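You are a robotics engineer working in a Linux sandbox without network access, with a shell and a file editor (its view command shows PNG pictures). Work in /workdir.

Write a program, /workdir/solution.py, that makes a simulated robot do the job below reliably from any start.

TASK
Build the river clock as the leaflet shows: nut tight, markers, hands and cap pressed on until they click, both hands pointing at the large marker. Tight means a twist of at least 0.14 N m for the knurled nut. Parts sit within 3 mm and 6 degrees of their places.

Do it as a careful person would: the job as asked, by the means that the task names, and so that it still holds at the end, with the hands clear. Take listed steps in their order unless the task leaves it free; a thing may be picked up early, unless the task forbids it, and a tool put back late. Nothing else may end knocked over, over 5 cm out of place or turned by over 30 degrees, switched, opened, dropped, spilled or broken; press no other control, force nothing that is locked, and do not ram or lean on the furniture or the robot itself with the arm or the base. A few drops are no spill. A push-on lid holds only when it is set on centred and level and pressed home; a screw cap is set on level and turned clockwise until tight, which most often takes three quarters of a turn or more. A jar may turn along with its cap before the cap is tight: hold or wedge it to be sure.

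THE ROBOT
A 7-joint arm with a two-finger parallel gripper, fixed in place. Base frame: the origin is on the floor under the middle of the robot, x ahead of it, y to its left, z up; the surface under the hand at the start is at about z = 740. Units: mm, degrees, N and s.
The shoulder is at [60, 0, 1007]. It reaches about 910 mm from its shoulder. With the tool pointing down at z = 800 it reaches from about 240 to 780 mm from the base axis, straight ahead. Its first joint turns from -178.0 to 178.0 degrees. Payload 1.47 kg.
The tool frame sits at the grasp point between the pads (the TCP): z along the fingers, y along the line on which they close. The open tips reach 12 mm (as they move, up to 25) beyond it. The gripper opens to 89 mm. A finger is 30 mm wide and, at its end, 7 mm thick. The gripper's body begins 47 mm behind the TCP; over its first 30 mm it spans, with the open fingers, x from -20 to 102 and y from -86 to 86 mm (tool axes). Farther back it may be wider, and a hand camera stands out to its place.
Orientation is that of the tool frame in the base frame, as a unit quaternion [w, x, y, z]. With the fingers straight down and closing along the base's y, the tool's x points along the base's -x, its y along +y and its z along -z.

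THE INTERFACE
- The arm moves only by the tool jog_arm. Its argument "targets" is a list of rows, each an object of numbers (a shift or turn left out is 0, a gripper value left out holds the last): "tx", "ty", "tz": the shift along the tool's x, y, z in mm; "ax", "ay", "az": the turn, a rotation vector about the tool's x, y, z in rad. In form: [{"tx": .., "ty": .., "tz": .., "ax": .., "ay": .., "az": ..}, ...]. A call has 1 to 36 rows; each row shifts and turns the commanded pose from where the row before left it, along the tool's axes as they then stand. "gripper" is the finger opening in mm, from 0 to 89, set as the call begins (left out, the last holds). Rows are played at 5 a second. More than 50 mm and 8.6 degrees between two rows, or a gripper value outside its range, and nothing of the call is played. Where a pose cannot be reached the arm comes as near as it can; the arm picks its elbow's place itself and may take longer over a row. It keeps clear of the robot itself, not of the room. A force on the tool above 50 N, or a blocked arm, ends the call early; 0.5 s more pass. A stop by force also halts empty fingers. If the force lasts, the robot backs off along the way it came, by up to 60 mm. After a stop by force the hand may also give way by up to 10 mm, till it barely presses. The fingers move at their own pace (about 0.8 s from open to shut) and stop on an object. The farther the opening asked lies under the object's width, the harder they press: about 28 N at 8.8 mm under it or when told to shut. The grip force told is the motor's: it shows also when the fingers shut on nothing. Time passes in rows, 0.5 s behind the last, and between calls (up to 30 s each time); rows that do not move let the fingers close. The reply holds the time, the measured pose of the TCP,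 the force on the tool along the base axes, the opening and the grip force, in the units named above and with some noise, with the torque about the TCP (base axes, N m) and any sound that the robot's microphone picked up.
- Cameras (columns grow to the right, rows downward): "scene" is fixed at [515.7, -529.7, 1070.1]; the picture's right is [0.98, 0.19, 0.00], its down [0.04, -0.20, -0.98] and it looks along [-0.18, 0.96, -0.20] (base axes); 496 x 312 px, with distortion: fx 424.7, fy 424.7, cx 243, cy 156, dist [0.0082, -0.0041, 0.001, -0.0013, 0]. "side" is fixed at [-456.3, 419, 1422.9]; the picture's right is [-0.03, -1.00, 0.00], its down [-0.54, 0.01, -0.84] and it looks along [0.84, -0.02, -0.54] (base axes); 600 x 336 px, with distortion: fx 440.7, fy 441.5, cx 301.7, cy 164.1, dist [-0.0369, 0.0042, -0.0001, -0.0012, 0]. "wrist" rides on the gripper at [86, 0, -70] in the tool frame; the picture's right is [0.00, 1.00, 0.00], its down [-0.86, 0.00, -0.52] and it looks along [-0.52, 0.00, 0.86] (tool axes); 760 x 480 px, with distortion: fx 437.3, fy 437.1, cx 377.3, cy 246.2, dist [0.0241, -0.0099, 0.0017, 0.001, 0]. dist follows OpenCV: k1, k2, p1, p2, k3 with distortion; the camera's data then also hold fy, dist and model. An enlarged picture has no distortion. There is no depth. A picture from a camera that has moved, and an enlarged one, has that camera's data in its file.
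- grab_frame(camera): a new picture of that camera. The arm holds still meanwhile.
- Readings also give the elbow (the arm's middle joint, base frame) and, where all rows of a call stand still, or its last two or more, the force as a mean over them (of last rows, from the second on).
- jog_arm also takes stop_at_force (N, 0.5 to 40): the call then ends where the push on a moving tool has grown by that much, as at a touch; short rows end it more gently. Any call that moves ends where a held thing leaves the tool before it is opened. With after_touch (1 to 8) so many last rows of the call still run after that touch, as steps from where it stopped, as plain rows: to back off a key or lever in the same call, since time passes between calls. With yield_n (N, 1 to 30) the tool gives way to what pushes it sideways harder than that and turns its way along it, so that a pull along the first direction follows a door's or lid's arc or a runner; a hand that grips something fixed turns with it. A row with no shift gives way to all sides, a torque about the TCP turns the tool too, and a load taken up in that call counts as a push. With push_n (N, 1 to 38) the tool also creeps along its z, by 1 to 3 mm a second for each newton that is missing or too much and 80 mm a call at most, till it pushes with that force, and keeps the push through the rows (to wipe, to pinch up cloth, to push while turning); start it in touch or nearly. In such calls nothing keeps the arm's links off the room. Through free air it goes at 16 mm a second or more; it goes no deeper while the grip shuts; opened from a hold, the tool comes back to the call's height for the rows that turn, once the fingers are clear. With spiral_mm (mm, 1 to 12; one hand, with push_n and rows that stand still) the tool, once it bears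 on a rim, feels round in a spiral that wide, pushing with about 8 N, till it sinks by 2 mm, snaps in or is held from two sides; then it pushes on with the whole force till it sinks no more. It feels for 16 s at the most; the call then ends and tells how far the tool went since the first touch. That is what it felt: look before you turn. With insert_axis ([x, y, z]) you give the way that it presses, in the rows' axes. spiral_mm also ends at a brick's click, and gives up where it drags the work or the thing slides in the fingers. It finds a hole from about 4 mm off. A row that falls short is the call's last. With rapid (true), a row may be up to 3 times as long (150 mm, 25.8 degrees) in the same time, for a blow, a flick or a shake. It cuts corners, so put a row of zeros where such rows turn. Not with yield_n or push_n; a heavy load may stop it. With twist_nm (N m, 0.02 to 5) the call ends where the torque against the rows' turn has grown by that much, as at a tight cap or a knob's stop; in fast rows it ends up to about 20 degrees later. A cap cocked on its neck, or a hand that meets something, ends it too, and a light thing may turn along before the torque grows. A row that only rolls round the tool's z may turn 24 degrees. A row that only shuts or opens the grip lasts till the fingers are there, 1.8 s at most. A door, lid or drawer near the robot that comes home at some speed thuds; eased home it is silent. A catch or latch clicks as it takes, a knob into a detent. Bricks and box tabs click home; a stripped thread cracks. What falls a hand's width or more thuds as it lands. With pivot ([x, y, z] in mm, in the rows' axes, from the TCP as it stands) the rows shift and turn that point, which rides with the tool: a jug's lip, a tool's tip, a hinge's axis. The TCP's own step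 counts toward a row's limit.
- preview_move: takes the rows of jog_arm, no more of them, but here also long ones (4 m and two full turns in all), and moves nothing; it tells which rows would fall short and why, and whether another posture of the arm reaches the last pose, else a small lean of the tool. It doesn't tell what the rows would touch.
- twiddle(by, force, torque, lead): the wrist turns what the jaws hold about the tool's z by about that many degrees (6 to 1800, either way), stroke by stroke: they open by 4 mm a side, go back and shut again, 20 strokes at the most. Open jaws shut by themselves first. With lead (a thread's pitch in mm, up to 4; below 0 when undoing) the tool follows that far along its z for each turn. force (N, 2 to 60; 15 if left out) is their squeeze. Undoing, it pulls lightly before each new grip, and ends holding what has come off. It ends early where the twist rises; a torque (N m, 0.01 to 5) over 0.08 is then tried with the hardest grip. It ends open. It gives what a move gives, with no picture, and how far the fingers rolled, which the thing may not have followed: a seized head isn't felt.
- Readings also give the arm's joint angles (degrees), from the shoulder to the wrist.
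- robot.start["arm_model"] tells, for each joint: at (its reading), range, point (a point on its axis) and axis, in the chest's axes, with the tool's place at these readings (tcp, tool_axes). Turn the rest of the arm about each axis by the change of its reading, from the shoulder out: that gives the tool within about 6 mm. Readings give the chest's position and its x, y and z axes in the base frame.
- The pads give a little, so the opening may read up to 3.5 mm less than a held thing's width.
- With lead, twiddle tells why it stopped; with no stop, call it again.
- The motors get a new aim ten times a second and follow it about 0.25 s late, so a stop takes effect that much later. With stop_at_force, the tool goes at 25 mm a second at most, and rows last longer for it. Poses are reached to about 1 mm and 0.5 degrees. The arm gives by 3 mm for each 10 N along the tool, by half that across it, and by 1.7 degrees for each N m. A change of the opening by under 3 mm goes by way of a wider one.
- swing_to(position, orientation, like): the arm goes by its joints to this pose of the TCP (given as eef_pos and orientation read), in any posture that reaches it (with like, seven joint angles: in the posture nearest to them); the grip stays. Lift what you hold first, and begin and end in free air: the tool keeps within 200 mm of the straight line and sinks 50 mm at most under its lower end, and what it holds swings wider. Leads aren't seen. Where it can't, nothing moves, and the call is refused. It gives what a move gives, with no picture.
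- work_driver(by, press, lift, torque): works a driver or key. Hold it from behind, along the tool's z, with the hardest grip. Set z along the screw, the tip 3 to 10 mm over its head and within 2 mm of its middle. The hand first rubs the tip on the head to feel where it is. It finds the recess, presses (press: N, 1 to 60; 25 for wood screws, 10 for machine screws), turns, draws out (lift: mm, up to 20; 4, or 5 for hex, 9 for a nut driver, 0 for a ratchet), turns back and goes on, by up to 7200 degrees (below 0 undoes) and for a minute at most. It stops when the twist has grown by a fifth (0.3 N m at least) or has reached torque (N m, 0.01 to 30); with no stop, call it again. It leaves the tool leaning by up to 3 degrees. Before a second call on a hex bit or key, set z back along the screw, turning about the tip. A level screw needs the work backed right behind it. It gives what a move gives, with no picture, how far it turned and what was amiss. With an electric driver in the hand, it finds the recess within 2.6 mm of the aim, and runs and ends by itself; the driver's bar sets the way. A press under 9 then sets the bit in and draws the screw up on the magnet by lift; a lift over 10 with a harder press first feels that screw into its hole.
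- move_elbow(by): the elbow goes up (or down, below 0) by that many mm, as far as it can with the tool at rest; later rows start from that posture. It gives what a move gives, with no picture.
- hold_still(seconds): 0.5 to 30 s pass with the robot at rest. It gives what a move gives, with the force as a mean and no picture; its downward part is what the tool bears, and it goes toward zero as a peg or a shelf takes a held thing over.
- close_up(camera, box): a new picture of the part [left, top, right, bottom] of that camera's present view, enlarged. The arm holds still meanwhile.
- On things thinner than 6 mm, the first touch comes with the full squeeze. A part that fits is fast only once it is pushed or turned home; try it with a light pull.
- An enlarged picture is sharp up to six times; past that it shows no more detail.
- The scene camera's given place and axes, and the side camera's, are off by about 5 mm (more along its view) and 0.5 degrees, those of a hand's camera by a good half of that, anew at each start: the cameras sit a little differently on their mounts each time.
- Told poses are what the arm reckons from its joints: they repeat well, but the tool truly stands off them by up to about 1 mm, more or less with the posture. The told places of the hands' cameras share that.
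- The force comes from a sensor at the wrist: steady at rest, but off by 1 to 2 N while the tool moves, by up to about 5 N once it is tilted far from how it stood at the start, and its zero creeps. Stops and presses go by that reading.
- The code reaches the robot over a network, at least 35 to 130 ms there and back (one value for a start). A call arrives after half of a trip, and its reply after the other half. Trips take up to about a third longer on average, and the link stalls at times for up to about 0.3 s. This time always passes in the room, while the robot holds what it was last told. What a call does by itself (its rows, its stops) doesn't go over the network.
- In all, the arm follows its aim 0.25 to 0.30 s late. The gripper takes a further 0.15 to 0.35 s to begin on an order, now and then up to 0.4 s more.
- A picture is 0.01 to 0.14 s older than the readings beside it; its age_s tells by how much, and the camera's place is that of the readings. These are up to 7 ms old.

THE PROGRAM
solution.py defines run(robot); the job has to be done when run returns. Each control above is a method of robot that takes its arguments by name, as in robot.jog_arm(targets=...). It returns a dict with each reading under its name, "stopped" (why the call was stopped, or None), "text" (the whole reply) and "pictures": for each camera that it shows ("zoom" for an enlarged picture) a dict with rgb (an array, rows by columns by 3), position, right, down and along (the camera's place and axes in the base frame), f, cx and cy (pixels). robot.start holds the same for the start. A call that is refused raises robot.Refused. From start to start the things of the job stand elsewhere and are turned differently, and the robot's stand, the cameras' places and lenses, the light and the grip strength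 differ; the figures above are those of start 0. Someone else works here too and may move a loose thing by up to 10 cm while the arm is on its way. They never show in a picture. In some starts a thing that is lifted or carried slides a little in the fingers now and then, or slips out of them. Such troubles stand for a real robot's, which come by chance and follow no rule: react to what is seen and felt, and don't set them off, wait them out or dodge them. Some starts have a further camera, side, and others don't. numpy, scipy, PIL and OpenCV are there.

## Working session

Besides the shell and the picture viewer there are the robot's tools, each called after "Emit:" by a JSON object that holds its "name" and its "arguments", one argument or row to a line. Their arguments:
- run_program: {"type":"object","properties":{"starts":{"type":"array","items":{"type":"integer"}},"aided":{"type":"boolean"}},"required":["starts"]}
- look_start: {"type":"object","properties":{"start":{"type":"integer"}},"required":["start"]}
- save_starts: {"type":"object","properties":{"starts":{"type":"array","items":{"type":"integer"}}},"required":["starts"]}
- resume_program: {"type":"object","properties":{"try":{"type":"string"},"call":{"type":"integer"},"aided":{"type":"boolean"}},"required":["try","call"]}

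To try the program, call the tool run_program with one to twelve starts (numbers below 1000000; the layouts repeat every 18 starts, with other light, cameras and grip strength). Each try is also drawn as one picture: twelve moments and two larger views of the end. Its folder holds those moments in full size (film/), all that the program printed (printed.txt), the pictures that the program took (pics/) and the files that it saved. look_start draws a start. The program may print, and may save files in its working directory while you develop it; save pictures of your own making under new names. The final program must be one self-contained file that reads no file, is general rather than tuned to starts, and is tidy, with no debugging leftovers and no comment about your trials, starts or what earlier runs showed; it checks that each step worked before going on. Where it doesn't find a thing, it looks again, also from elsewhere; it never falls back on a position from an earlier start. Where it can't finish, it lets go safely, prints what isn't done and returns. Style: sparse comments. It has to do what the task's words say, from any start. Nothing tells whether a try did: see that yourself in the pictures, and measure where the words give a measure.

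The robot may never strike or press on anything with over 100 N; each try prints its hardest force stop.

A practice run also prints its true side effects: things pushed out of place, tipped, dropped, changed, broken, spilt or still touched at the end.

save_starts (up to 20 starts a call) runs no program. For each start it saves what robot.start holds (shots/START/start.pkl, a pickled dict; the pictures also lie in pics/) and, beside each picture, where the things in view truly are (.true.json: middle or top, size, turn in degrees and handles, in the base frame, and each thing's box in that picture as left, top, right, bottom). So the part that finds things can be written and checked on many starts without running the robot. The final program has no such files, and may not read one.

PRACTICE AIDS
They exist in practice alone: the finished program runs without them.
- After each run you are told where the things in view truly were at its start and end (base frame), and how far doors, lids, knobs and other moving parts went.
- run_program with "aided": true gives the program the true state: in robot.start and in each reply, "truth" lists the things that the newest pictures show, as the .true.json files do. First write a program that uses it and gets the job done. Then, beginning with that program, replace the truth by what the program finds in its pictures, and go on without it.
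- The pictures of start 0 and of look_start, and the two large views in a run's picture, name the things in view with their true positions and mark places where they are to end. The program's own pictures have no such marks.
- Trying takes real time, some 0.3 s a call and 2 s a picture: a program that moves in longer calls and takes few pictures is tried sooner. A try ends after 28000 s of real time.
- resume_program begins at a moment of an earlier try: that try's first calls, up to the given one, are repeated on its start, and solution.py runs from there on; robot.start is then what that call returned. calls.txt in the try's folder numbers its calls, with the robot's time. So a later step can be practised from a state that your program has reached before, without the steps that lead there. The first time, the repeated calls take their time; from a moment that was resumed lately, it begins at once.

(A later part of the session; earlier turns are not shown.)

```bash
cd /workdir/src; cat f_bench.py g_face.py
```

```text
Grasp = namedtuple('Grasp', 'pos yaw lean width opening')


def find_dot(view, point):
    """Pixel of the white dot within a few mm of the point, or None."""
    offsets = grid((0, 0), 5, .25, 0)
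    radius = apart(offsets, 0)
    for attempt in range(3):
        pixels = view.project(point + offsets)
        if not view.inside(pixels).all():
            return None
        patch = view.sample(pixels, view.rgb).min(2)
        if attempt == 0:
            point = point + offsets[np.unravel_index(cv2.GaussianBlur(patch, (0, 0), 6).argmax(), patch.shape)]
            continue
        high, low = np.median(patch[radius < 1.3]), np.median(patch[(radius > 3.7) & (radius < 5)])
        if high < 1.2 * low + 2:
            return None
        weight = ramp((patch - low) / (high - low), .3, .7) * (radius < 4)
        point = point + (weight[..., None] * offsets).sum((0, 1)) / weight.sum()
    return view.project(point) if 14 < weight.sum() / 16 < 27 else None


class Bench:
    """What stands where, and how the arm gets about among it."""

    def __init__(self, robot):
        self.arm = Arm(robot)
        self.things = []
        self.held = None
        self.colour = None
        self.free = np.zeros((0, 3))
        self.surveys = 0
        self.blanks = []

    def one(self, kind):
        return next((t for t in self.things if t.kind == kind), None)

    def hull(self, width):
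        points = tool_points(width)
        if self.held is None:
            return points
        shape = SHAPES[self.held.kind]
        load = shell(*[(-shape.width / 2, shape.width / 2)] * 2, (0, shape.height), 10)
        if self.held.kind in HANDS:
            load = np.vstack([load, line((0, 0, 0), (55, 0, 0), 8)[:, :3]])
        return np.vstack([points, self.held.pos + load @ self.held.axes.T])

    def clearance(self, pos, axes, width, skip=()):
        distance, depth = gaps([t for t in self.things if t not in skip], pos + tool_points(width) @ axes.T)
        return np.where(depth > -1.5, distance, 99).min()

    def floor(self, points):
        supports = [t for t in self.things if t.kind in ('jig', 'block', 'face')]
        flat = np.reshape(points, (-1, 3))
        distance, depth = gaps(supports, flat)
        return np.where(distance < 0, depth + flat[:, 2:], TABLE).max(1).reshape(np.shape(points)[:-1])

    def go(self, pos, axes, width=None, margin=11., skip=None):
        """Travel as low as the things on the way allow, turning the way that the wrist can."""
        arm, (start, turn) = self.arm, self.arm.aim
        (yaw, lean), (yaw_end, lean_end) = yaw_and_lean(turn), yaw_and_lean(axes)
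        azimuth, azimuth_end = arm.kin.azimuth(start), arm.kin.azimuth(pos)
        spin = azimuth_end - azimuth + wrap(yaw_end - azimuth_end) - wrap(yaw - azimuth)
        rows = max(1, math.ceil(apart(pos, start) / (25 if self.held else 40)), math.ceil(math.hypot(spin, lean_end - lean) / 8.4))
        poses = [(start + (pos - start) * s, upright(yaw + spin * s, lean + (lean_end - lean) * s)) for s in np.linspace(0, 1, 3 * rows + 1)]
        hull, lows = self.hull(max(arm.width, width or 0)), []
        for p, r in poses:
            points = p + hull @ r.T
            distance, depth = gaps([t for t in self.things if t is not skip or apart(p, pos) > 12], points)
            lows.append(p[2] + max(np.where(distance < margin, depth, -999).max(), TABLE - points[:, 2].min()) + margin)
        lows = ndimage.maximum_filter1d(np.array(lows), 7)
        lows = np.minimum(np.maximum.accumulate(lows), np.maximum.accumulate(lows[::-1])[::-1])
        route = [(at_height(p, max(p[2], low)), r) for (p, r), low in zip(poses, lows)][::3]
        route = route[:1] * (2 if route[0][0][2] > start[2] + 2 else 0) + route[1:]
        if route[-1][0][2] > pos[2] + 2:
            route.append(route[-1])
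        options = {} if width is None else {'gripper': float(width)}
        if not arm.jog(route + [(pos, axes)], rest=1, **options):
            raise Trouble(f'the arm stopped on its way: {arm.reply["stopped"] or "out of reach"}')
        arm.true_up()

    def swing_is_clear(self, joints, pos, axes, width):
        goal = self.arm.kin.posture(pos, axes)
        if goal is None:
            return False
        for s in np.linspace(0, 1, 25):
            p, r, _, _ = self.arm.kin.forward(joints + (goal - joints) * s)
            points = p + self.hull(width) @ r.T
            if points[:, 2].min() < TABLE + 90 or any(touches(t, points, 35) for t in self.things):
                return False
        return True

    def change_posture(self, pos, axes, width=None):
        """Swing to a pose with the wrist set another way, high up and away from the leaflet."""
        arm, jig = self.arm, self.one('jig')
        start, turn = arm.aim
        for height, back in ((930, 0), (960, 50), (1000, 100), (1060, 60), (1100, 130), (1150, 0)):
            before, after = (at_height(p - back * jig.axes[:, 1], max(p[2], height)) for p in (start, pos))
            joints = arm.kin.solve(before, turn, arm.joints)
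            if joints is not None and self.swing_is_clear(joints, after, axes, arm.width) and arm.kin.margin([(after, axes), (pos, axes)]) > 5:
                options = {} if width is None else {'gripper': float(width)}
                if arm.move(before, **options) and arm.swing(after, axes) and arm.move(pos, axes, rest=1):
                    arm.true_up()
                    return True
        return False

    def viewpoint(self, target, yaw, lean, distance):
        """Pose that has the target in the middle of the picture, or as nearly as the arm reaches."""
        axes, (place, turn) = upright(yaw, lean), self.arm.lens_place
        pos = target - axes @ (place + distance * turn[:, 2])
        for _ in range(20):
            if self.arm.kin.reaches(pos, axes):
                break
            pos = pos - 15 * heading(self.arm.kin.azimuth(pos))
        return pos, axes

    def overhead(self, target, yaw):
        return self.viewpoint(at_height(target, TABLE), yaw, 31, 500)

    def find_jig(self):
        arm = self.arm
        azimuth = arm.kin.azimuth(arm.pos)
        arm.move(at_height(arm.pos, 1130), gripper=89.)
        for turn in (15, 45, 75, -15, -45, 105, -75, 135, -105):
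            centre = arm.kin.shoulder + 500 * heading(azimuth + turn)
            if abs(azimuth + turn) < 140 and arm.swing(*self.overhead(centre, azimuth + turn)):
                view = arm.look()
                score, pos, yaw = Survey([view]).find(PATTERNS['jig'], at_height(centre, 756), 400, 6.)
                if score > .7:
                    self.colour = bench_colour(view)
                    self.things.append(Thing('jig', at_height(pos, TABLE + 12), rot_z(yaw)))
                    return
        raise Trouble('the jig is not in sight')

    def survey(self):
        """Look over the whole bench, each time from other places."""
        jig, views = self.one('jig'), []
        x, y = ((0, 0), (70, -70), (-70, 70))[self.surveys % 3]
        self.surveys += 1
        for along in (370, 120, -140):
            self.go(*self.overhead(jig.spot(along + x, y), jig.yaw + 90), width=89)
            views.append(self.arm.look())
        self.map_fixtures(Survey(views))
        if not self.arm.mount.any() and self.one('face'):
            self.calibrate()
            for view in views:
                view.correct(self.arm.mount)
            self.map_fixtures(Survey(views), ('jig', 'leaflet', 'block', 'movement'))
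        self.map_parts(Survey(views))

    def map_fixtures(self, survey, kinds=('jig', 'leaflet', 'face', 'block', 'movement')):
        # kind: height of what is seen, height of the foot, grid step, least score
        searches = {'jig': (16, 12, 6, .7), 'leaflet': (0, 0, 6, .72), 'face': (38, 24, 6, .55), 'block': (17, 0, 6, .4), 'movement': (18, 0, 5, .6)}
        for kind in kinds:
            known, (seen, foot, step, least) = self.one(kind), searches[kind]
            if known and known.fitted:
                continue
            centre = at_height(self.one('jig').spot(0 if kind == 'jig' else 70, 0), TABLE + seen)
            score, pos, yaw = survey.find(PATTERNS[kind], centre, {'jig': 30, 'leaflet': 330}.get(kind, 520), step)
            if known and kind == 'face':
                yaw = known.yaw + wrap(yaw - known.yaw, 180)
            if score > least:
                self.things = [t for t in self.things if t is not known] + [Thing(kind, at_height(pos, TABLE + foot), rot_z(yaw))]
            elif known and kind == 'movement':
                self.things.remove(known)

    def map_parts(self, survey):
        before = [t for t in self.things if t.kind in SHAPES and t.kind != 'movement' and not t.fitted]
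        self.things = [t for t in self.things if t not in before]
        jig = self.one('jig')
        points = grid(jig.spot(70, 0), 520, 2., TABLE)
        points[..., 2] = self.floor(points) + 8
        bare = ndimage.maximum_filter(points[..., 2], 9) < TABLE + 9
        allowed = np.all([apart(points, jig.spot(*spot)) > 9 for a, b in CORNERS for spot in ((88 * a, 2.5 + 85.5 * b), (50 * a, 50 * b))], 0)

        def metal(t):
            return np.maximum(shiny(t), pale(t) * bare)

        def exclude(thing, margin):
            allowed[gaps([thing], points.reshape(-1, 3))[0].min(1).reshape(allowed.shape) < margin] = False

        def add(kind, place, yaw=0.):
            self.things.append(Thing(kind, at_height(place, self.floor(place)), rot_z(yaw)))
            exclude(self.things[-1], 5)

        for thing in self.things:
            if thing.kind == 'leaflet':
                x, y, _ = np.moveaxis((points - thing.pos) @ thing.axes, 2, 0)
                allowed &= (y < -8) | (np.abs(x) > 222 + y / 4)
            elif thing.kind in ('face', 'movement', 'rest') and not thing.fitted:
                exclude(thing, 9)
            elif thing.kind == 'movement':
                allowed &= apart(points, thing.pos) > 20
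            elif thing.kind in SHAPES:
                exclude(thing, 4)
        for blank in self.blanks:
            allowed &= apart(points, blank) > 8
        nut = Pattern(20, 1, [(metal, band(6.5, 10.5), 1), (metal, band(0, 3), -.5), (metal, band(15, 19), -1)])
        stud = Pattern(20, 1, [(metal, band(0, 5.5), 1), (metal, band(11, 15), -1), (wooden, band(13, 19), .3)])
        raised = points[..., 2] - 8 - TABLE
        for kind, pattern, where, least in (('washer', PATTERNS['washer'], True, .7), ('washer', PATTERNS['washer'], raised == 17, .25),
                                            ('washer', PATTERNS['washer'], True, .45), ('nut', nut, True, .42)):
            for _, place in [] if self.one(kind) else survey.peaks(pattern, points, allowed & where, least, 20, 1):
                add(kind, place)
        hubs = survey.peaks(PATTERNS['hub'], points, allowed & (np.abs(raised - 14) > 6), .25, 14, 7)
        matches = [(*survey.find(PATTERNS[kind], hub - 4 * UP, 2, 2.), kind) for _, hub in hubs for kind in HANDS if not self.one(kind)]
        for score, place, yaw, kind in sorted(matches, key=lambda m: -m[0]):
            if score > .45 and not self.one(kind) and all(apart(place, t.pos) > 10 for t in self.things if t.kind in HANDS):
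                add(kind, place, yaw)
        washer = self.one('washer')
        if washer and not washer.fitted and washer.pos[2] == TABLE + 17:
            washer.pos = survey.near(PATTERNS['washer'], at_height(washer.pos, TABLE + 28), 6, 1., [0])[1] - 2 * UP
        wanted = 5 - sum(t.kind in STUDS for t in self.things)
        for rank, (score, place) in enumerate(survey.peaks(stud, points, allowed, .45, 13, wanted + 2)):
            same = [t for t in before if t.kind in STUDS and apart(t.middle, place) < 5]
            if rank < wanted or score > .75:
                self.things += same[:1] or [Thing('stud', at_height(place, self.floor(place)))]
        coarse = points[::4, ::4]
        self.free = coarse[ndimage.uniform_filter(survey.shares([bench], coarse)[0], 11) > .9] - 8 * UP

    def sight_dots(self, view, face):
        """The face's dots that the picture shows, as places on the face and pixels."""
        _, top, yaw = Survey([view], self.colour).near(PATTERNS['dots'], face.spot(0, 0, 14), 14, 1., face.yaw + np.arange(-12, 12.1, 1.5))
        pixels = [find_dot(view, top + dot @ rot_z(yaw).T) for dot in DOTS]
        seen = [k for k, p in enumerate(pixels) if p is not None]
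        if len(seen) < 4:
            return []
        face.pos, face.axes = top - 14 * UP, rot_z(yaw)
        return [(view, DOTS[seen], np.array([pixels[k] for k in seen]))]

    def fit_dots(self, face, sights, free_mount=False):
        """Fit the face's pose, and the camera's mount if it is free, to sighted dots; False if they don't agree."""
        top, scale = face.spot(0, 0, 14), free_mount * np.array([8, 8, 8, .8, .8, .8])

        def misfit(x):
            for view, _, _ in sights:
                view.correct(self.arm.mount + scale * x[4:])
            return np.concatenate([(view.project(top + x[:3] + dots @ rot_z(face.yaw + x[3]).T) - pixels).ravel()
                                   for view, dots, pixels in sights] + [x[2:3] * (1 if free_mount else .3), x[4:]])

        fit = least_squares(misfit, np.zeros(10), loss='soft_l1', f_scale=.3)
        if not sights or np.percentile(np.abs(fit.fun[:-7]), 80) > .7:
            return False
        face.pos, face.axes = face.pos + fit.x[:3], rot_z(face.yaw + fit.x[3])
        self.arm.mount = self.arm.mount + scale * fit.x[4:]
        return True

    def calibrate(self):
        """Find how the hand camera sits from views of the face's dots, and which side of the face is the flat."""
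        face, sights = self.one('face'), []
        azimuth = self.arm.kin.azimuth(face.pos)
        for turn, aside in ((125, 0), (0, -75), (0, 75), (-125, 0), (-60, 0), (60, 0)):
            self.go(*self.viewpoint(face.spot(0, 0, 14) + aside * heading(azimuth - 90) - abs(aside) / 3 * heading(azimuth),
                                    azimuth + turn, 0, 230), width=89)
            sights += self.sight_dots(self.arm.look(), face)
            if len(sights) >= 4 and self.fit_dots(face, sights, free_mount=True):
                survey = Survey([s[0] for s in sights], self.colour)
                scores = [survey.near(PATTERNS['twelve'], face.spot(0, 0, 14), 1, 1., [face.yaw + turn])[0] for turn in (0, 180)]
                face.axes = rot_z(face.yaw + 180 * np.argmax(scores))
                return
        raise Trouble('the dots on the face cannot be made out')

    def plan_grasp(self, thing, yaws=None, tips=None, leans=(0, 12, 22, 32, 42), offsets=(0, -7, 7)):
        """The reachable grasp with the most room round the fingers, upright where that is possible."""
        shape, kin = SHAPES[thing.kind], self.arm.kin
        azimuth, current = kin.azimuth(thing.pos), yaw_and_lean(self.arm.aim[1])[0]
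        yaws = azimuth + np.arange(-135, 136, 7.5) if yaws is None else [y for y in yaws if abs(wrap(y - azimuth)) < 150]
        low, tips = 2 * thing.middle[2] - thing.top, shape.tips if tips is None else tips
        for lean in leans:
            options = []
            for yaw, offset in product(yaws, offsets if lean == 0 or thing.kind == 'movement' else [-11]):
                axes = upright(yaw, lean)
                width = shape.height if thing.lies and abs(axes[:, 1] @ thing.axes[:, 2]) > .7 else shape.width
                height = max(tips, min(tips, 2) + (15 + offset) * math.sin(math.radians(lean))) + .7
                pos = at_height(thing.middle, low + height) - axes @ [offset, 0, tip_reach(width)]
                for gap in (13, 7):
                    room = self.clearance(pos, axes, width + gap, [thing])
                    cost = abs(wrap(yaw - azimuth)) / 120 + abs(wrap(yaw - current)) / 240 + abs(offset) / 4 + (gap < 10)
                    if room > -1:
                        options.append((min(room, 4.5) - cost, Grasp(pos, yaw, lean, width, width + gap)))
                    if room > 4.5:
                        break
            for _, grasp in sorted(options, key=lambda o: -o[0])[:12]:
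                axes = upright(grasp.yaw, lean)
                if kin.reaches(grasp.pos, axes) and kin.reaches(grasp.pos + 55 * UP, axes):
                    return grasp
        return None

    def close_ups(self, target, yaw, lean, distance, half, width):
        """Enlarged pictures of the target from two sides, the last with the camera toward yaw if there is room."""
        current, azimuth = yaw_and_lean(self.arm.aim[1])[0], self.arm.kin.azimuth(target)
        side = math.copysign(1, wrap(current - azimuth) - wrap(yaw - azimuth))
        poses = []
        for turn in np.array([0, 70, -70, 40, -40, 100, -100]) * side:
            options = (self.viewpoint(target, yaw + turn, lean, distance + more) for more in (0, 40, 90))
            if len(poses) < 2 and abs(wrap(yaw - azimuth) + turn) < 155:
                poses += islice((pose for pose in options if self.clearance(*pose, width) > 8), 1)
        if not poses:
            raise Trouble('there is no room for a close look')
        views = []
        for pose in poses[::-1]:
            self.go(*pose, width=width)
            views.append(self.arm.close_up(target, half))
        return views


class Pinch:
    """A hold on the face's rim from the side; angle is round the face, and the fingers point a little past its middle."""

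    def __init__(self, angle, side):
        self.angle, self.side, self.out = angle, side, heading(angle)
        aside = 12 * side * heading(angle - 90)
        self.edge = aside + self.out * min(84., (74 + aside[1]) / max(-self.out[1], .1))
        self.hold = self.pose(np.zeros(3), np.eye(3))

    def pose(self, pos, axes, dip=0., width=14., back=0., gap=0.):
        """Tool pose with the lower pad under the rim of a face at that pose."""
        tool = axes @ sideways(self.angle + 180, dip, self.side)
        up = tool[:, 1] * self.side
        return pos + axes @ (self.edge + back * self.out) + up * (width / 2 - gap) + tool[:, 2] * (21 - tip_reach(width)), tool

    def carrying(self, pos, axes):
        return pos + axes @ self.hold[0], axes @ self.hold[1]

    def tipped(self, face, tilt, slide):
        """The face's pose when this side is raised: it pivots on the far edge of its rest and slides away."""
        edge = self.edge @ rot_z(REST_TURN)
        normal, reach = (heading(0), 48) if abs(edge[0]) / 48 > abs(edge[1]) / 60 else (heading(90), 60)
        away = face.axes @ rot_z(REST_TURN) @ normal * -np.sign(normal @ edge)
        pivot, turn = face.pos + UP + reach * away, rot(np.cross(UP, away), tilt)
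        return pivot + turn @ (-reach * away - face.axes @ self.out * slide), turn @ face.axes

    def picking(self, face):
        """Poses to come down, slide under the rim, lift it, close in, and raise the face."""
        def lifted(tilt, dip, width, **more):
            return self.pose(*self.tipped(face, tilt, tilt), dip - tilt, width, **more)

        before, tool = lifted(0, 32, 36, back=40, gap=2)
        last = lifted(12, 14.5, 22)
        return ([(before + 130 * UP, tool), (before + 25 * UP, tool)], [(before, tool), lifted(0, 32, 36, gap=2)],
                [lifted(tilt, 32 - 2 * tilt, 36) for tilt in (0, 2, 4, 6, 8)], [last],
                [(last[0] + 20 * UP, last[1]), self.pose(at_height(face.pos, 845), face.axes, back=-12)])

    def placing(self, shaft, axes):
        """Poses to thread the face on, tilted so that the knuckles stay high, and to slip out from under it."""
        over, *thread = [self.carrying(shaft + height * UP, axes @ rot(np.cross(self.out, UP), tilt))
                         for height, tilt in ((76, 0), (60, 6), (50, 9), (42.5, 9))]
        yaw = bearing(over[1][:, 2])
        return [over], thread, [(thread[-1][0] + rise * UP - back * heading(yaw), sideways(yaw, dip, self.side))
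                                for rise, dip, back in ((1, 14, 15), (-2, 17, 25), (3, 17, 40), (95, 17, 46))]


def rim_gradients(views, angles, slopes):
    """Changes of tone along and across the rim, on a fan of rays in the plane of the pinch; later views take over."""
    rays = np.stack(np.broadcast_arrays(np.sin(angles)[:, None], slopes, np.cos(angles)[:, None]), -1) @ views[0].tool[1].T
    gradients = np.zeros((2, *rays.shape), np.float32)
    for view in views:
        pixels = view.project(view.pos + 100 * rays)
        seen = view.inside(pixels, 4)
        gradients[:, seen] = np.array(np.gradient(view.sample(pixels, view.tone), axis=(0, 1)))[:, seen]
    return gradients


def sight_rim(views, pos, axes):
    """The pose of a pinched face near the given one, from how thick its rim looks and from the marks on it."""
    tool, angles, slopes = views[0].tool[1], np.arange(-1.04, -.02, .0008), np.arange(-.12, .12, .0005)
    along, across = rim_gradients(views, angles, slopes)

    def strength(gradient, size):
        return np.linalg.norm(ndimage.uniform_filter1d(gradient, size, axis=0), axis=-1) ** .5

    left, marks, right = (strength(along[:, np.abs(slopes - s) < .015].mean(1), 3) for s in (-.1, 0, .1))
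    x, z, turn = (a.ravel() for a in np.meshgrid(np.arange(-9, 7, .4), np.arange(-6, 15, .4), np.arange(-10, 10.1, .4)))
    # Places in the plane are complex numbers: the tool's z and x, from the camera.
    plane = tool[:, 2] + 1j * tool[:, 0]
    centre, flat = (pos - views[0].pos) @ plane + z + 1j * x, -axes[:, 1] @ plane * np.exp(1j * np.radians(turn))
    score = -.1 * (turn / 10) ** 2
    bands, halves = np.flatnonzero((angles > -.56) & (angles < -.1))[::25], np.arange(.035, .08, .0001)
    lines = np.arange(-.04, .04, .00025)[:, None, None] + halves[:, None] * np.array([-1, -.893, .893, 1])
    for angle, edges in zip(angles[bands], strength(across, 15)[bands]):
        c, n = centre * np.exp(-1j * angle), flat * np.exp(-1j * angle)
        to_flat = (n.real < -.2) * ((c * n.conj()).real + 73.2) / np.minimum(n.real, -.2)
        depth = np.maximum(c.real - np.sqrt(np.maximum(84.2 ** 2 - c.imag ** 2, 0)), to_flat)
        score += np.interp(7.05 / depth, halves, np.interp(lines, slopes, edges).mean(2).max(0)) * 20 / len(bands)
    for mark in (3.8, 28.6, 180.7, 211.7, 240.5, 299.5):
        out = flat * np.exp(1j * math.radians(mark - 270) * (axes[:, 2] @ tool[:, 1]))
        score += np.interp(np.angle(centre + 85 * out), angles, marks, 0, 0) * ((centre * out.conj()).real < -100)
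    for side in (-1, 1):
        out = np.exp(1j * (np.angle(centre) + side * np.arccos(-85 / np.abs(centre))))
        cut = np.abs(np.angle(out / flat)) < math.radians(29.5)
        corner = np.max([side * np.angle(centre + 85 * flat * np.exp(1j * math.radians(a))) for a in (-29.5, 29.5)], 0)
        score += 2 * np.interp(np.where(cut, side * corner, np.angle(centre + 85 * out)), angles, np.minimum(marks - np.minimum(left, right), .2), 0, 0)
    best = score.argmax()
    return pos + tool @ [x[best], 0, z[best]], rot(tool[:, 1], turn[best]) @ axes
```

```bash
cd /workdir/src; cat h_hand.py
```

```text
class Handler(Bench):
    """Takes parts, carries them and sets them down."""

    def __init__(self, robot):
        super().__init__(robot)
        self.keep_out = np.zeros((0, 3))
        self.grasp = None
        self.seat = None

    def choose_grasp(self, thing):
        """A grasp, and whether it serves the part's next step or only moves it to a better place."""
        shape, plan = SHAPES[thing.kind], partial(self.plan_grasp, thing)
        if thing.lies:
            along = bearing(thing.axes[:, 2])
            grasp = plan([along], .5, (0,), [-15 if shape.height > 10 else -13.5])
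            return (grasp, True) if grasp else (plan(along + np.arange(0, 360, 90), .5), False)
        if not thing.standing:
            grasp = plan(tips=2, leans=(0,), offsets=[-11])
            return (grasp, True) if grasp else (plan(tips=2), False)
        if thing.kind == 'washer':
            if thing.pos[2] < self.floor(thing.pos) + 5:
                return plan(tips=-2.2), True
            across = self.one('block').yaw + 90
            return plan([across, across + 180]) or plan(across + np.array([-15, 15, 165, 195])), True
        yaws = thing.yaw + np.arange(0, 360, 90) if thing.kind == 'movement' else None
        offsets = (0,) if thing.kind in ('movement', 'nut') + HANDS else (0, -7, 7)
        grasp = plan([thing.yaw] if thing.kind in HANDS else yaws, leans=(0,), offsets=offsets)
        return (grasp, True) if grasp else (plan(yaws, 3 if thing.kind in HANDS else None), False)

    def locate(self, thing, views):
        """Refine the part's pose from close pictures; False if it isn't there."""
        floor = float(self.floor(thing.middle))
        if thing.kind in STUDS + ('stud', 'nut'):
            floors = [floor, floor - 7] if floor == TABLE + 17 and thing.kind != 'nut' else [floor]
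            found = identify(views, ['nut'] if thing.kind == 'nut' else STUDS, thing.middle, floors)
            if found:
                thing.kind, thing.pos, thing.axes = found.kind, found.pos, found.axes
            return found is not None
        height, least = {'movement': (18, .5), 'washer': (2, .25)}.get(thing.kind, (4, .5))
        yaws = {'washer': [0], 'movement': thing.yaw + np.arange(-15, 16, 3)}.get(thing.kind, np.arange(0, 360, 4))
        survey = Survey(views, None if thing.kind in HANDS and floor == TABLE else self.colour)
        score, pos, yaw = survey.near(PATTERNS[thing.kind], thing.pos + height * UP, 10, 1., yaws)
        rises = {'washer': [0, floor - thing.pos[2]], 'movement': [0, 6] if floor > TABLE else [0]}.get(thing.kind, [0])
        fit = max((fit_edges(views, SHAPES[thing.kind].edges, pos + (rise - height) * UP, rot_z(yaw), [3, 3, .7, 0, 0, 6 * (len(yaws) > 1)])
                   for rise in set(rises)), key=lambda f: f.share)
        if score < least or fit.share < .4:
            return False
        thing.pos, thing.axes = fit.pos, fit.axes
        return True

    def inspect(self, thing):
        """Look at a part from close by; one that isn't there is struck off, and the bench searched anew."""
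        grasp, _ = self.choose_grasp(thing)
        yaw, lean = (grasp.yaw, grasp.lean) if grasp else (self.arm.kin.azimuth(thing.pos), 12)
        ahead, height, distance, half = {'movement': (0, 25, 200, 55), 'hour hand': (12, 4, 170, 34),
                                         'minute hand': (18, 4, 170, 40)}.get(thing.kind, (0, 0, 165, 25))
        target = thing.spot(ahead, 0, height) if height else thing.middle
        if self.locate(thing, self.close_ups(target, yaw, lean, distance, half, max(SHAPES[thing.kind].width + 13, 40))):
            return True
        self.things.remove(thing)
        self.blanks.append(thing.middle)
        if thing.kind != 'stud' or sum(t.kind in STUDS + ('stud',) for t in self.things) < 5:
            self.survey()
        return False

    def take(self, thing, grasp):
        arm, axes = self.arm, upright(grasp.yaw, grasp.lean)
        self.go(at_height(grasp.pos, max(grasp.pos[2], thing.top + tip_reach(grasp.opening)) + 5), axes, width=grasp.opening, skip=thing)
        if abs(arm.width - grasp.opening) > 2:
            arm.grip(grasp.opening)
        if arm.feel([(grasp.pos, axes)], 3.5, step=5, rest=1) > 3.5:
            raise Trouble(f'the fingers met something beside the {thing.kind}')
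        if abs(arm.grip(0) - grasp.width) > 3:
            raise Trouble(f'the fingers missed the {thing.kind}')
        pos, turn = (thing.pos - arm.pos) @ arm.axes, arm.axes.T @ thing.axes
        if thing.kind == 'movement':
            turn = axes.T @ rot_z(grasp.yaw)
        self.things.remove(thing)
        self.held, self.grasp = Thing(thing.kind, pos, turn), grasp
        self.held.pos[1] -= self.held.middle[1]
        self.seat = self.sight_hold()
        arm.rise(22, step=12)

    def holding(self):
        return self.held is not None and self.arm.width > self.grasp.width - 3

    def sight_hold(self):
        """How far the held part seems to be under its place in the fingers, and how far turned."""
        arm, held, shape = self.arm, self.held, SHAPES[self.held.kind]
        pos, axes = arm.pos + arm.axes @ held.pos, arm.axes @ held.axes
        half = {'movement': 50, 'hour hand': 36, 'minute hand': 46}.get(held.kind, 20)
        view = arm.close_up(pos + axes @ [12 * (held.kind in HANDS), 0, shape.height / 2], half)
        fit = max((fit_edges([view], shape.edges, pos - drop * UP, axes, [.15, .4, 1.2, 0, 0, 3 * (held.kind in HANDS)], (1.3, .7, .4), arm.axes)
                   for drop in (-2.5, 0, 2.5, 5, 7.5)), key=lambda f: f.share - .01 * abs(pos[2] - f.pos[2]))
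        return np.array([pos[2] - fit.pos[2], wrap(bearing(fit.axes[:, 0]) - bearing(axes[:, 0]))])

    def tool_for(self, spot, yaw, lean=None):
        """Tool pose, its camera toward yaw, at which the held part rests on the spot."""
        shape, axes = SHAPES[self.held.kind], upright(yaw, self.grasp.lean if lean is None else lean)
        slope = min(abs(axes[2] @ self.held.axes[:, 2]), 1.)
        height = shape.height * slope + shape.width * math.sqrt(1 - slope ** 2) * (slope < .98)
        return spot + height / 2 * UP - axes @ self.held.middle, axes

    def twist(self):
        """Which way the held part points, against the tool's yaw."""
        axes = upright(0, self.grasp.lean) @ self.held.axes
        return bearing(axes[:, 2 if abs(axes[2, 2]) < .5 else 0])

    def best_yaw(self, foot, yaws):
        azimuth, fitted = self.arm.kin.azimuth(foot), [t for t in self.things if t.fitted]
        for yaw in yaws:
            pos, axes = self.tool_for(foot, yaw)
            if abs(wrap(yaw - azimuth)) < 140 and self.clearance(pos, axes, self.grasp.width + 10, fitted) > 15 and self.arm.kin.reaches(pos, axes):
                return yaw
        raise Trouble(f'no way to bring the {self.held.kind} to its place')

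    def lower(self, foot, yaw, above, slack):
        """Bring the held part down to its place from that height, feeling for the way in; gives how high it ends."""
        arm, (pos, axes) = self.arm, self.tool_for(foot, yaw)
        self.go(pos + (above + 8) * UP, axes)
        if self.holding() and (np.abs(self.sight_hold() - self.seat) > 3).any():
            raise Trouble(f'the {self.held.kind} slid in the fingers')
        arm.move(pos + (above + 5) * UP, axes, rest=1)
        arm.true_up()
        arm.feel([(pos - 3 * UP, axes)], 3.)
        for _ in range(3):
            if self.holding() and arm.pos[2] - pos[2] > slack and not arm.snapped():
                arm.jog([], rest=4, push_n=9., spiral_mm=3., insert_axis=[float(v) for v in -arm.axes[2]])
                arm.aim = arm.pos, arm.aim[1]
        if not self.holding():
            raise Trouble(f'the {self.held.kind} slipped out of the fingers')
        return arm.pos[2] - pos[2]

    def let_go(self, spot, fitted=False):
        """Take the load off, open and rise; gives the part as it is taken to stand."""
        arm, held = self.arm, self.held
        if arm.push > 2:
            arm.move(at_height(arm.aim[0], arm.pos[2] + .3), rest=2)
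        thing = Thing(held.kind, spot, rot_z(bearing(arm.axes @ held.axes[:, 0])))
        thing.fitted, self.held = fitted, None
        self.things.append(thing)
        arm.grip(self.grasp.width + 10)
        arm.rise(25, step=12)
        return thing

    def set_down(self, spot, yaw, lean=None):
        pos, axes = self.tool_for(spot, yaw, lean)
        self.go(pos + 16 * UP, axes)
        self.arm.feel([(pos - 2.5 * UP, axes)], 2.5, step=3)
        self.let_go(spot)

    def free_spots(self):
        """Bare places on the bench within easy reach, best first."""
        spots, jig = self.free, self.one('jig')
        reach = apart(spots, self.arm.kin.shoulder)
        room = gaps(self.things, spots)[0].min(1) - 25 * (self.held.kind in HANDS + ('movement',))
        for point in self.keep_out:
            room = np.minimum(room, apart(spots, point))
        cost = apart(spots, self.arm.pos) / 4 + apart(spots, jig.spot(170, -40)) / 4 + np.maximum(np.abs(reach - 470), 110) - 9 * np.minimum(room, 50)
        return spots[np.argsort(cost)[:200:5]]

    def set_aside(self):
        arm, turn = self.arm, wrap(self.twist()) / 2 * (self.held.kind in HANDS + STUDS)
        for spot in self.free_spots():
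            yaw = arm.kin.azimuth(spot) - turn
            pos, axes = self.tool_for(spot, yaw)
            if self.clearance(pos, axes, self.grasp.width + 14) > 12 and arm.kin.reaches(pos, axes):
                return self.set_down(spot, yaw)
        raise Trouble('no room on the bench')

    def tip_over(self, spots, leans):
        """Set the held part down with the gripper leaning far over, which turns the part by as much."""
        arm, hull = self.arm, tool_points(self.grasp.width + 10)
        for lean, spot, turn in product(leans, spots, (60, -60, 80, -80, 45, -45, 100, -100)):
            yaw = arm.kin.azimuth(spot) + turn
            pos, axes = self.tool_for(spot, yaw, lean)
            path = [self.tool_for(spot + 45 * UP, yaw, angle) for angle in np.linspace(0, lean, 12)]
            if (self.clearance(pos, axes, self.grasp.width + 10) > 6 and (pos + hull @ axes.T)[:, 2].min() > TABLE + 1.5
                    and all(self.clearance(*pose, self.grasp.width + 10) > 10 for pose in path) and arm.kin.margin(path + [(pos, axes)]) > 8):
                self.go(*path[0])
                if not arm.jog(path[1:], turn=6):
                    raise Trouble('the arm was stopped while it leaned over')
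                self.set_down(spot, yaw, lean)
                arm.jog(path[::-1])
                return
        raise Trouble(f'no room to turn the {self.held.kind} over')

    def fetch(self, kind):
        """Find such a part and take it, first moving it or standing it up if it can't be fitted as it is."""
        for _ in range(20):
            known = [t for t in self.things if t.kind == kind and not t.fitted]
            unknown = [t for t in self.things if t.kind == 'stud' and kind in STUDS]
            if not known + unknown:
                self.things, self.blanks = [t for t in self.things if t.fitted or t.kind not in STUDS], []
                self.survey()
                continue
            thing = min(known or unknown, key=lambda t: apart(t.pos, self.arm.pos))
            if not self.inspect(thing) or thing.kind != kind:
                continue
            grasp, direct = self.choose_grasp(thing)
            if grasp is None:
                self.make_room(thing)
                continue
            self.take(thing, grasp)
            if not direct:
                self.set_aside()
            elif thing.lies:
                face = self.one('face')
                self.tip_over([face.spot(47 * x, 47 * y, 14) for x, y in ((1, -1), (-1, -1), (-1, 1), (1, 1))], (86, 81))
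            elif not thing.standing:
                self.tip_over(self.free_spots()[:12], [63])
            else:
                return
        raise Trouble(f'no {kind} could be found and taken')

    def move_away(self, thing):
        if self.inspect(thing):
            grasp, _ = self.choose_grasp(thing)
            if grasp is None:
                raise Trouble(f'the {thing.kind} is in the way')
            self.take(thing, grasp)
            self.set_aside()

    def make_room(self, thing):
        near = [t for t in self.things if t.kind in SHAPES and t is not thing and not t.fitted and gaps([t], thing.middle[None])[0].min() < 45]
        if not near:
            raise Trouble(f'the {thing.kind} cannot be taken where it is')
        self.move_away(min(near, key=lambda t: apart(t.middle, thing.middle)))

    def clear(self, in_the_way):
        for _ in range(8):
            things = [t for t in self.things if t.kind in SHAPES and not t.fitted and in_the_way(t)]
            if not things:
                return
            self.move_away(things[0])
        raise Trouble('parts stay in the way')

    def turn_upright(self):
        arm, jig = self.arm, self.one('jig')
        yaw, lean = yaw_and_lean(arm.axes)
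        if abs(arm.axes[2, 1]) > .5:
            if not self.change_posture(*self.viewpoint(jig.spot(0, 0, 32), jig.yaw + 90, 0, 260), 80):
                raise Trouble('the wrist cannot be turned back')
        elif lean > 45:
            arm.move(arm.pos + 30 * UP, upright(yaw))

    def get_free(self):
        """Put down what the fingers still hold and rise."""
        arm = self.arm
        arm.aim = arm.pos, arm.axes
        if not self.holding():
            if self.held and arm.grip(0) > 1.5:
                arm.feel([(arm.pos - 60 * UP, arm.axes)], 2.5)
            self.held = None
            arm.grip(arm.width + 10)
        arm.rise(40, step=10)
        self.turn_upright()
        if self.held:
            self.set_aside()
```

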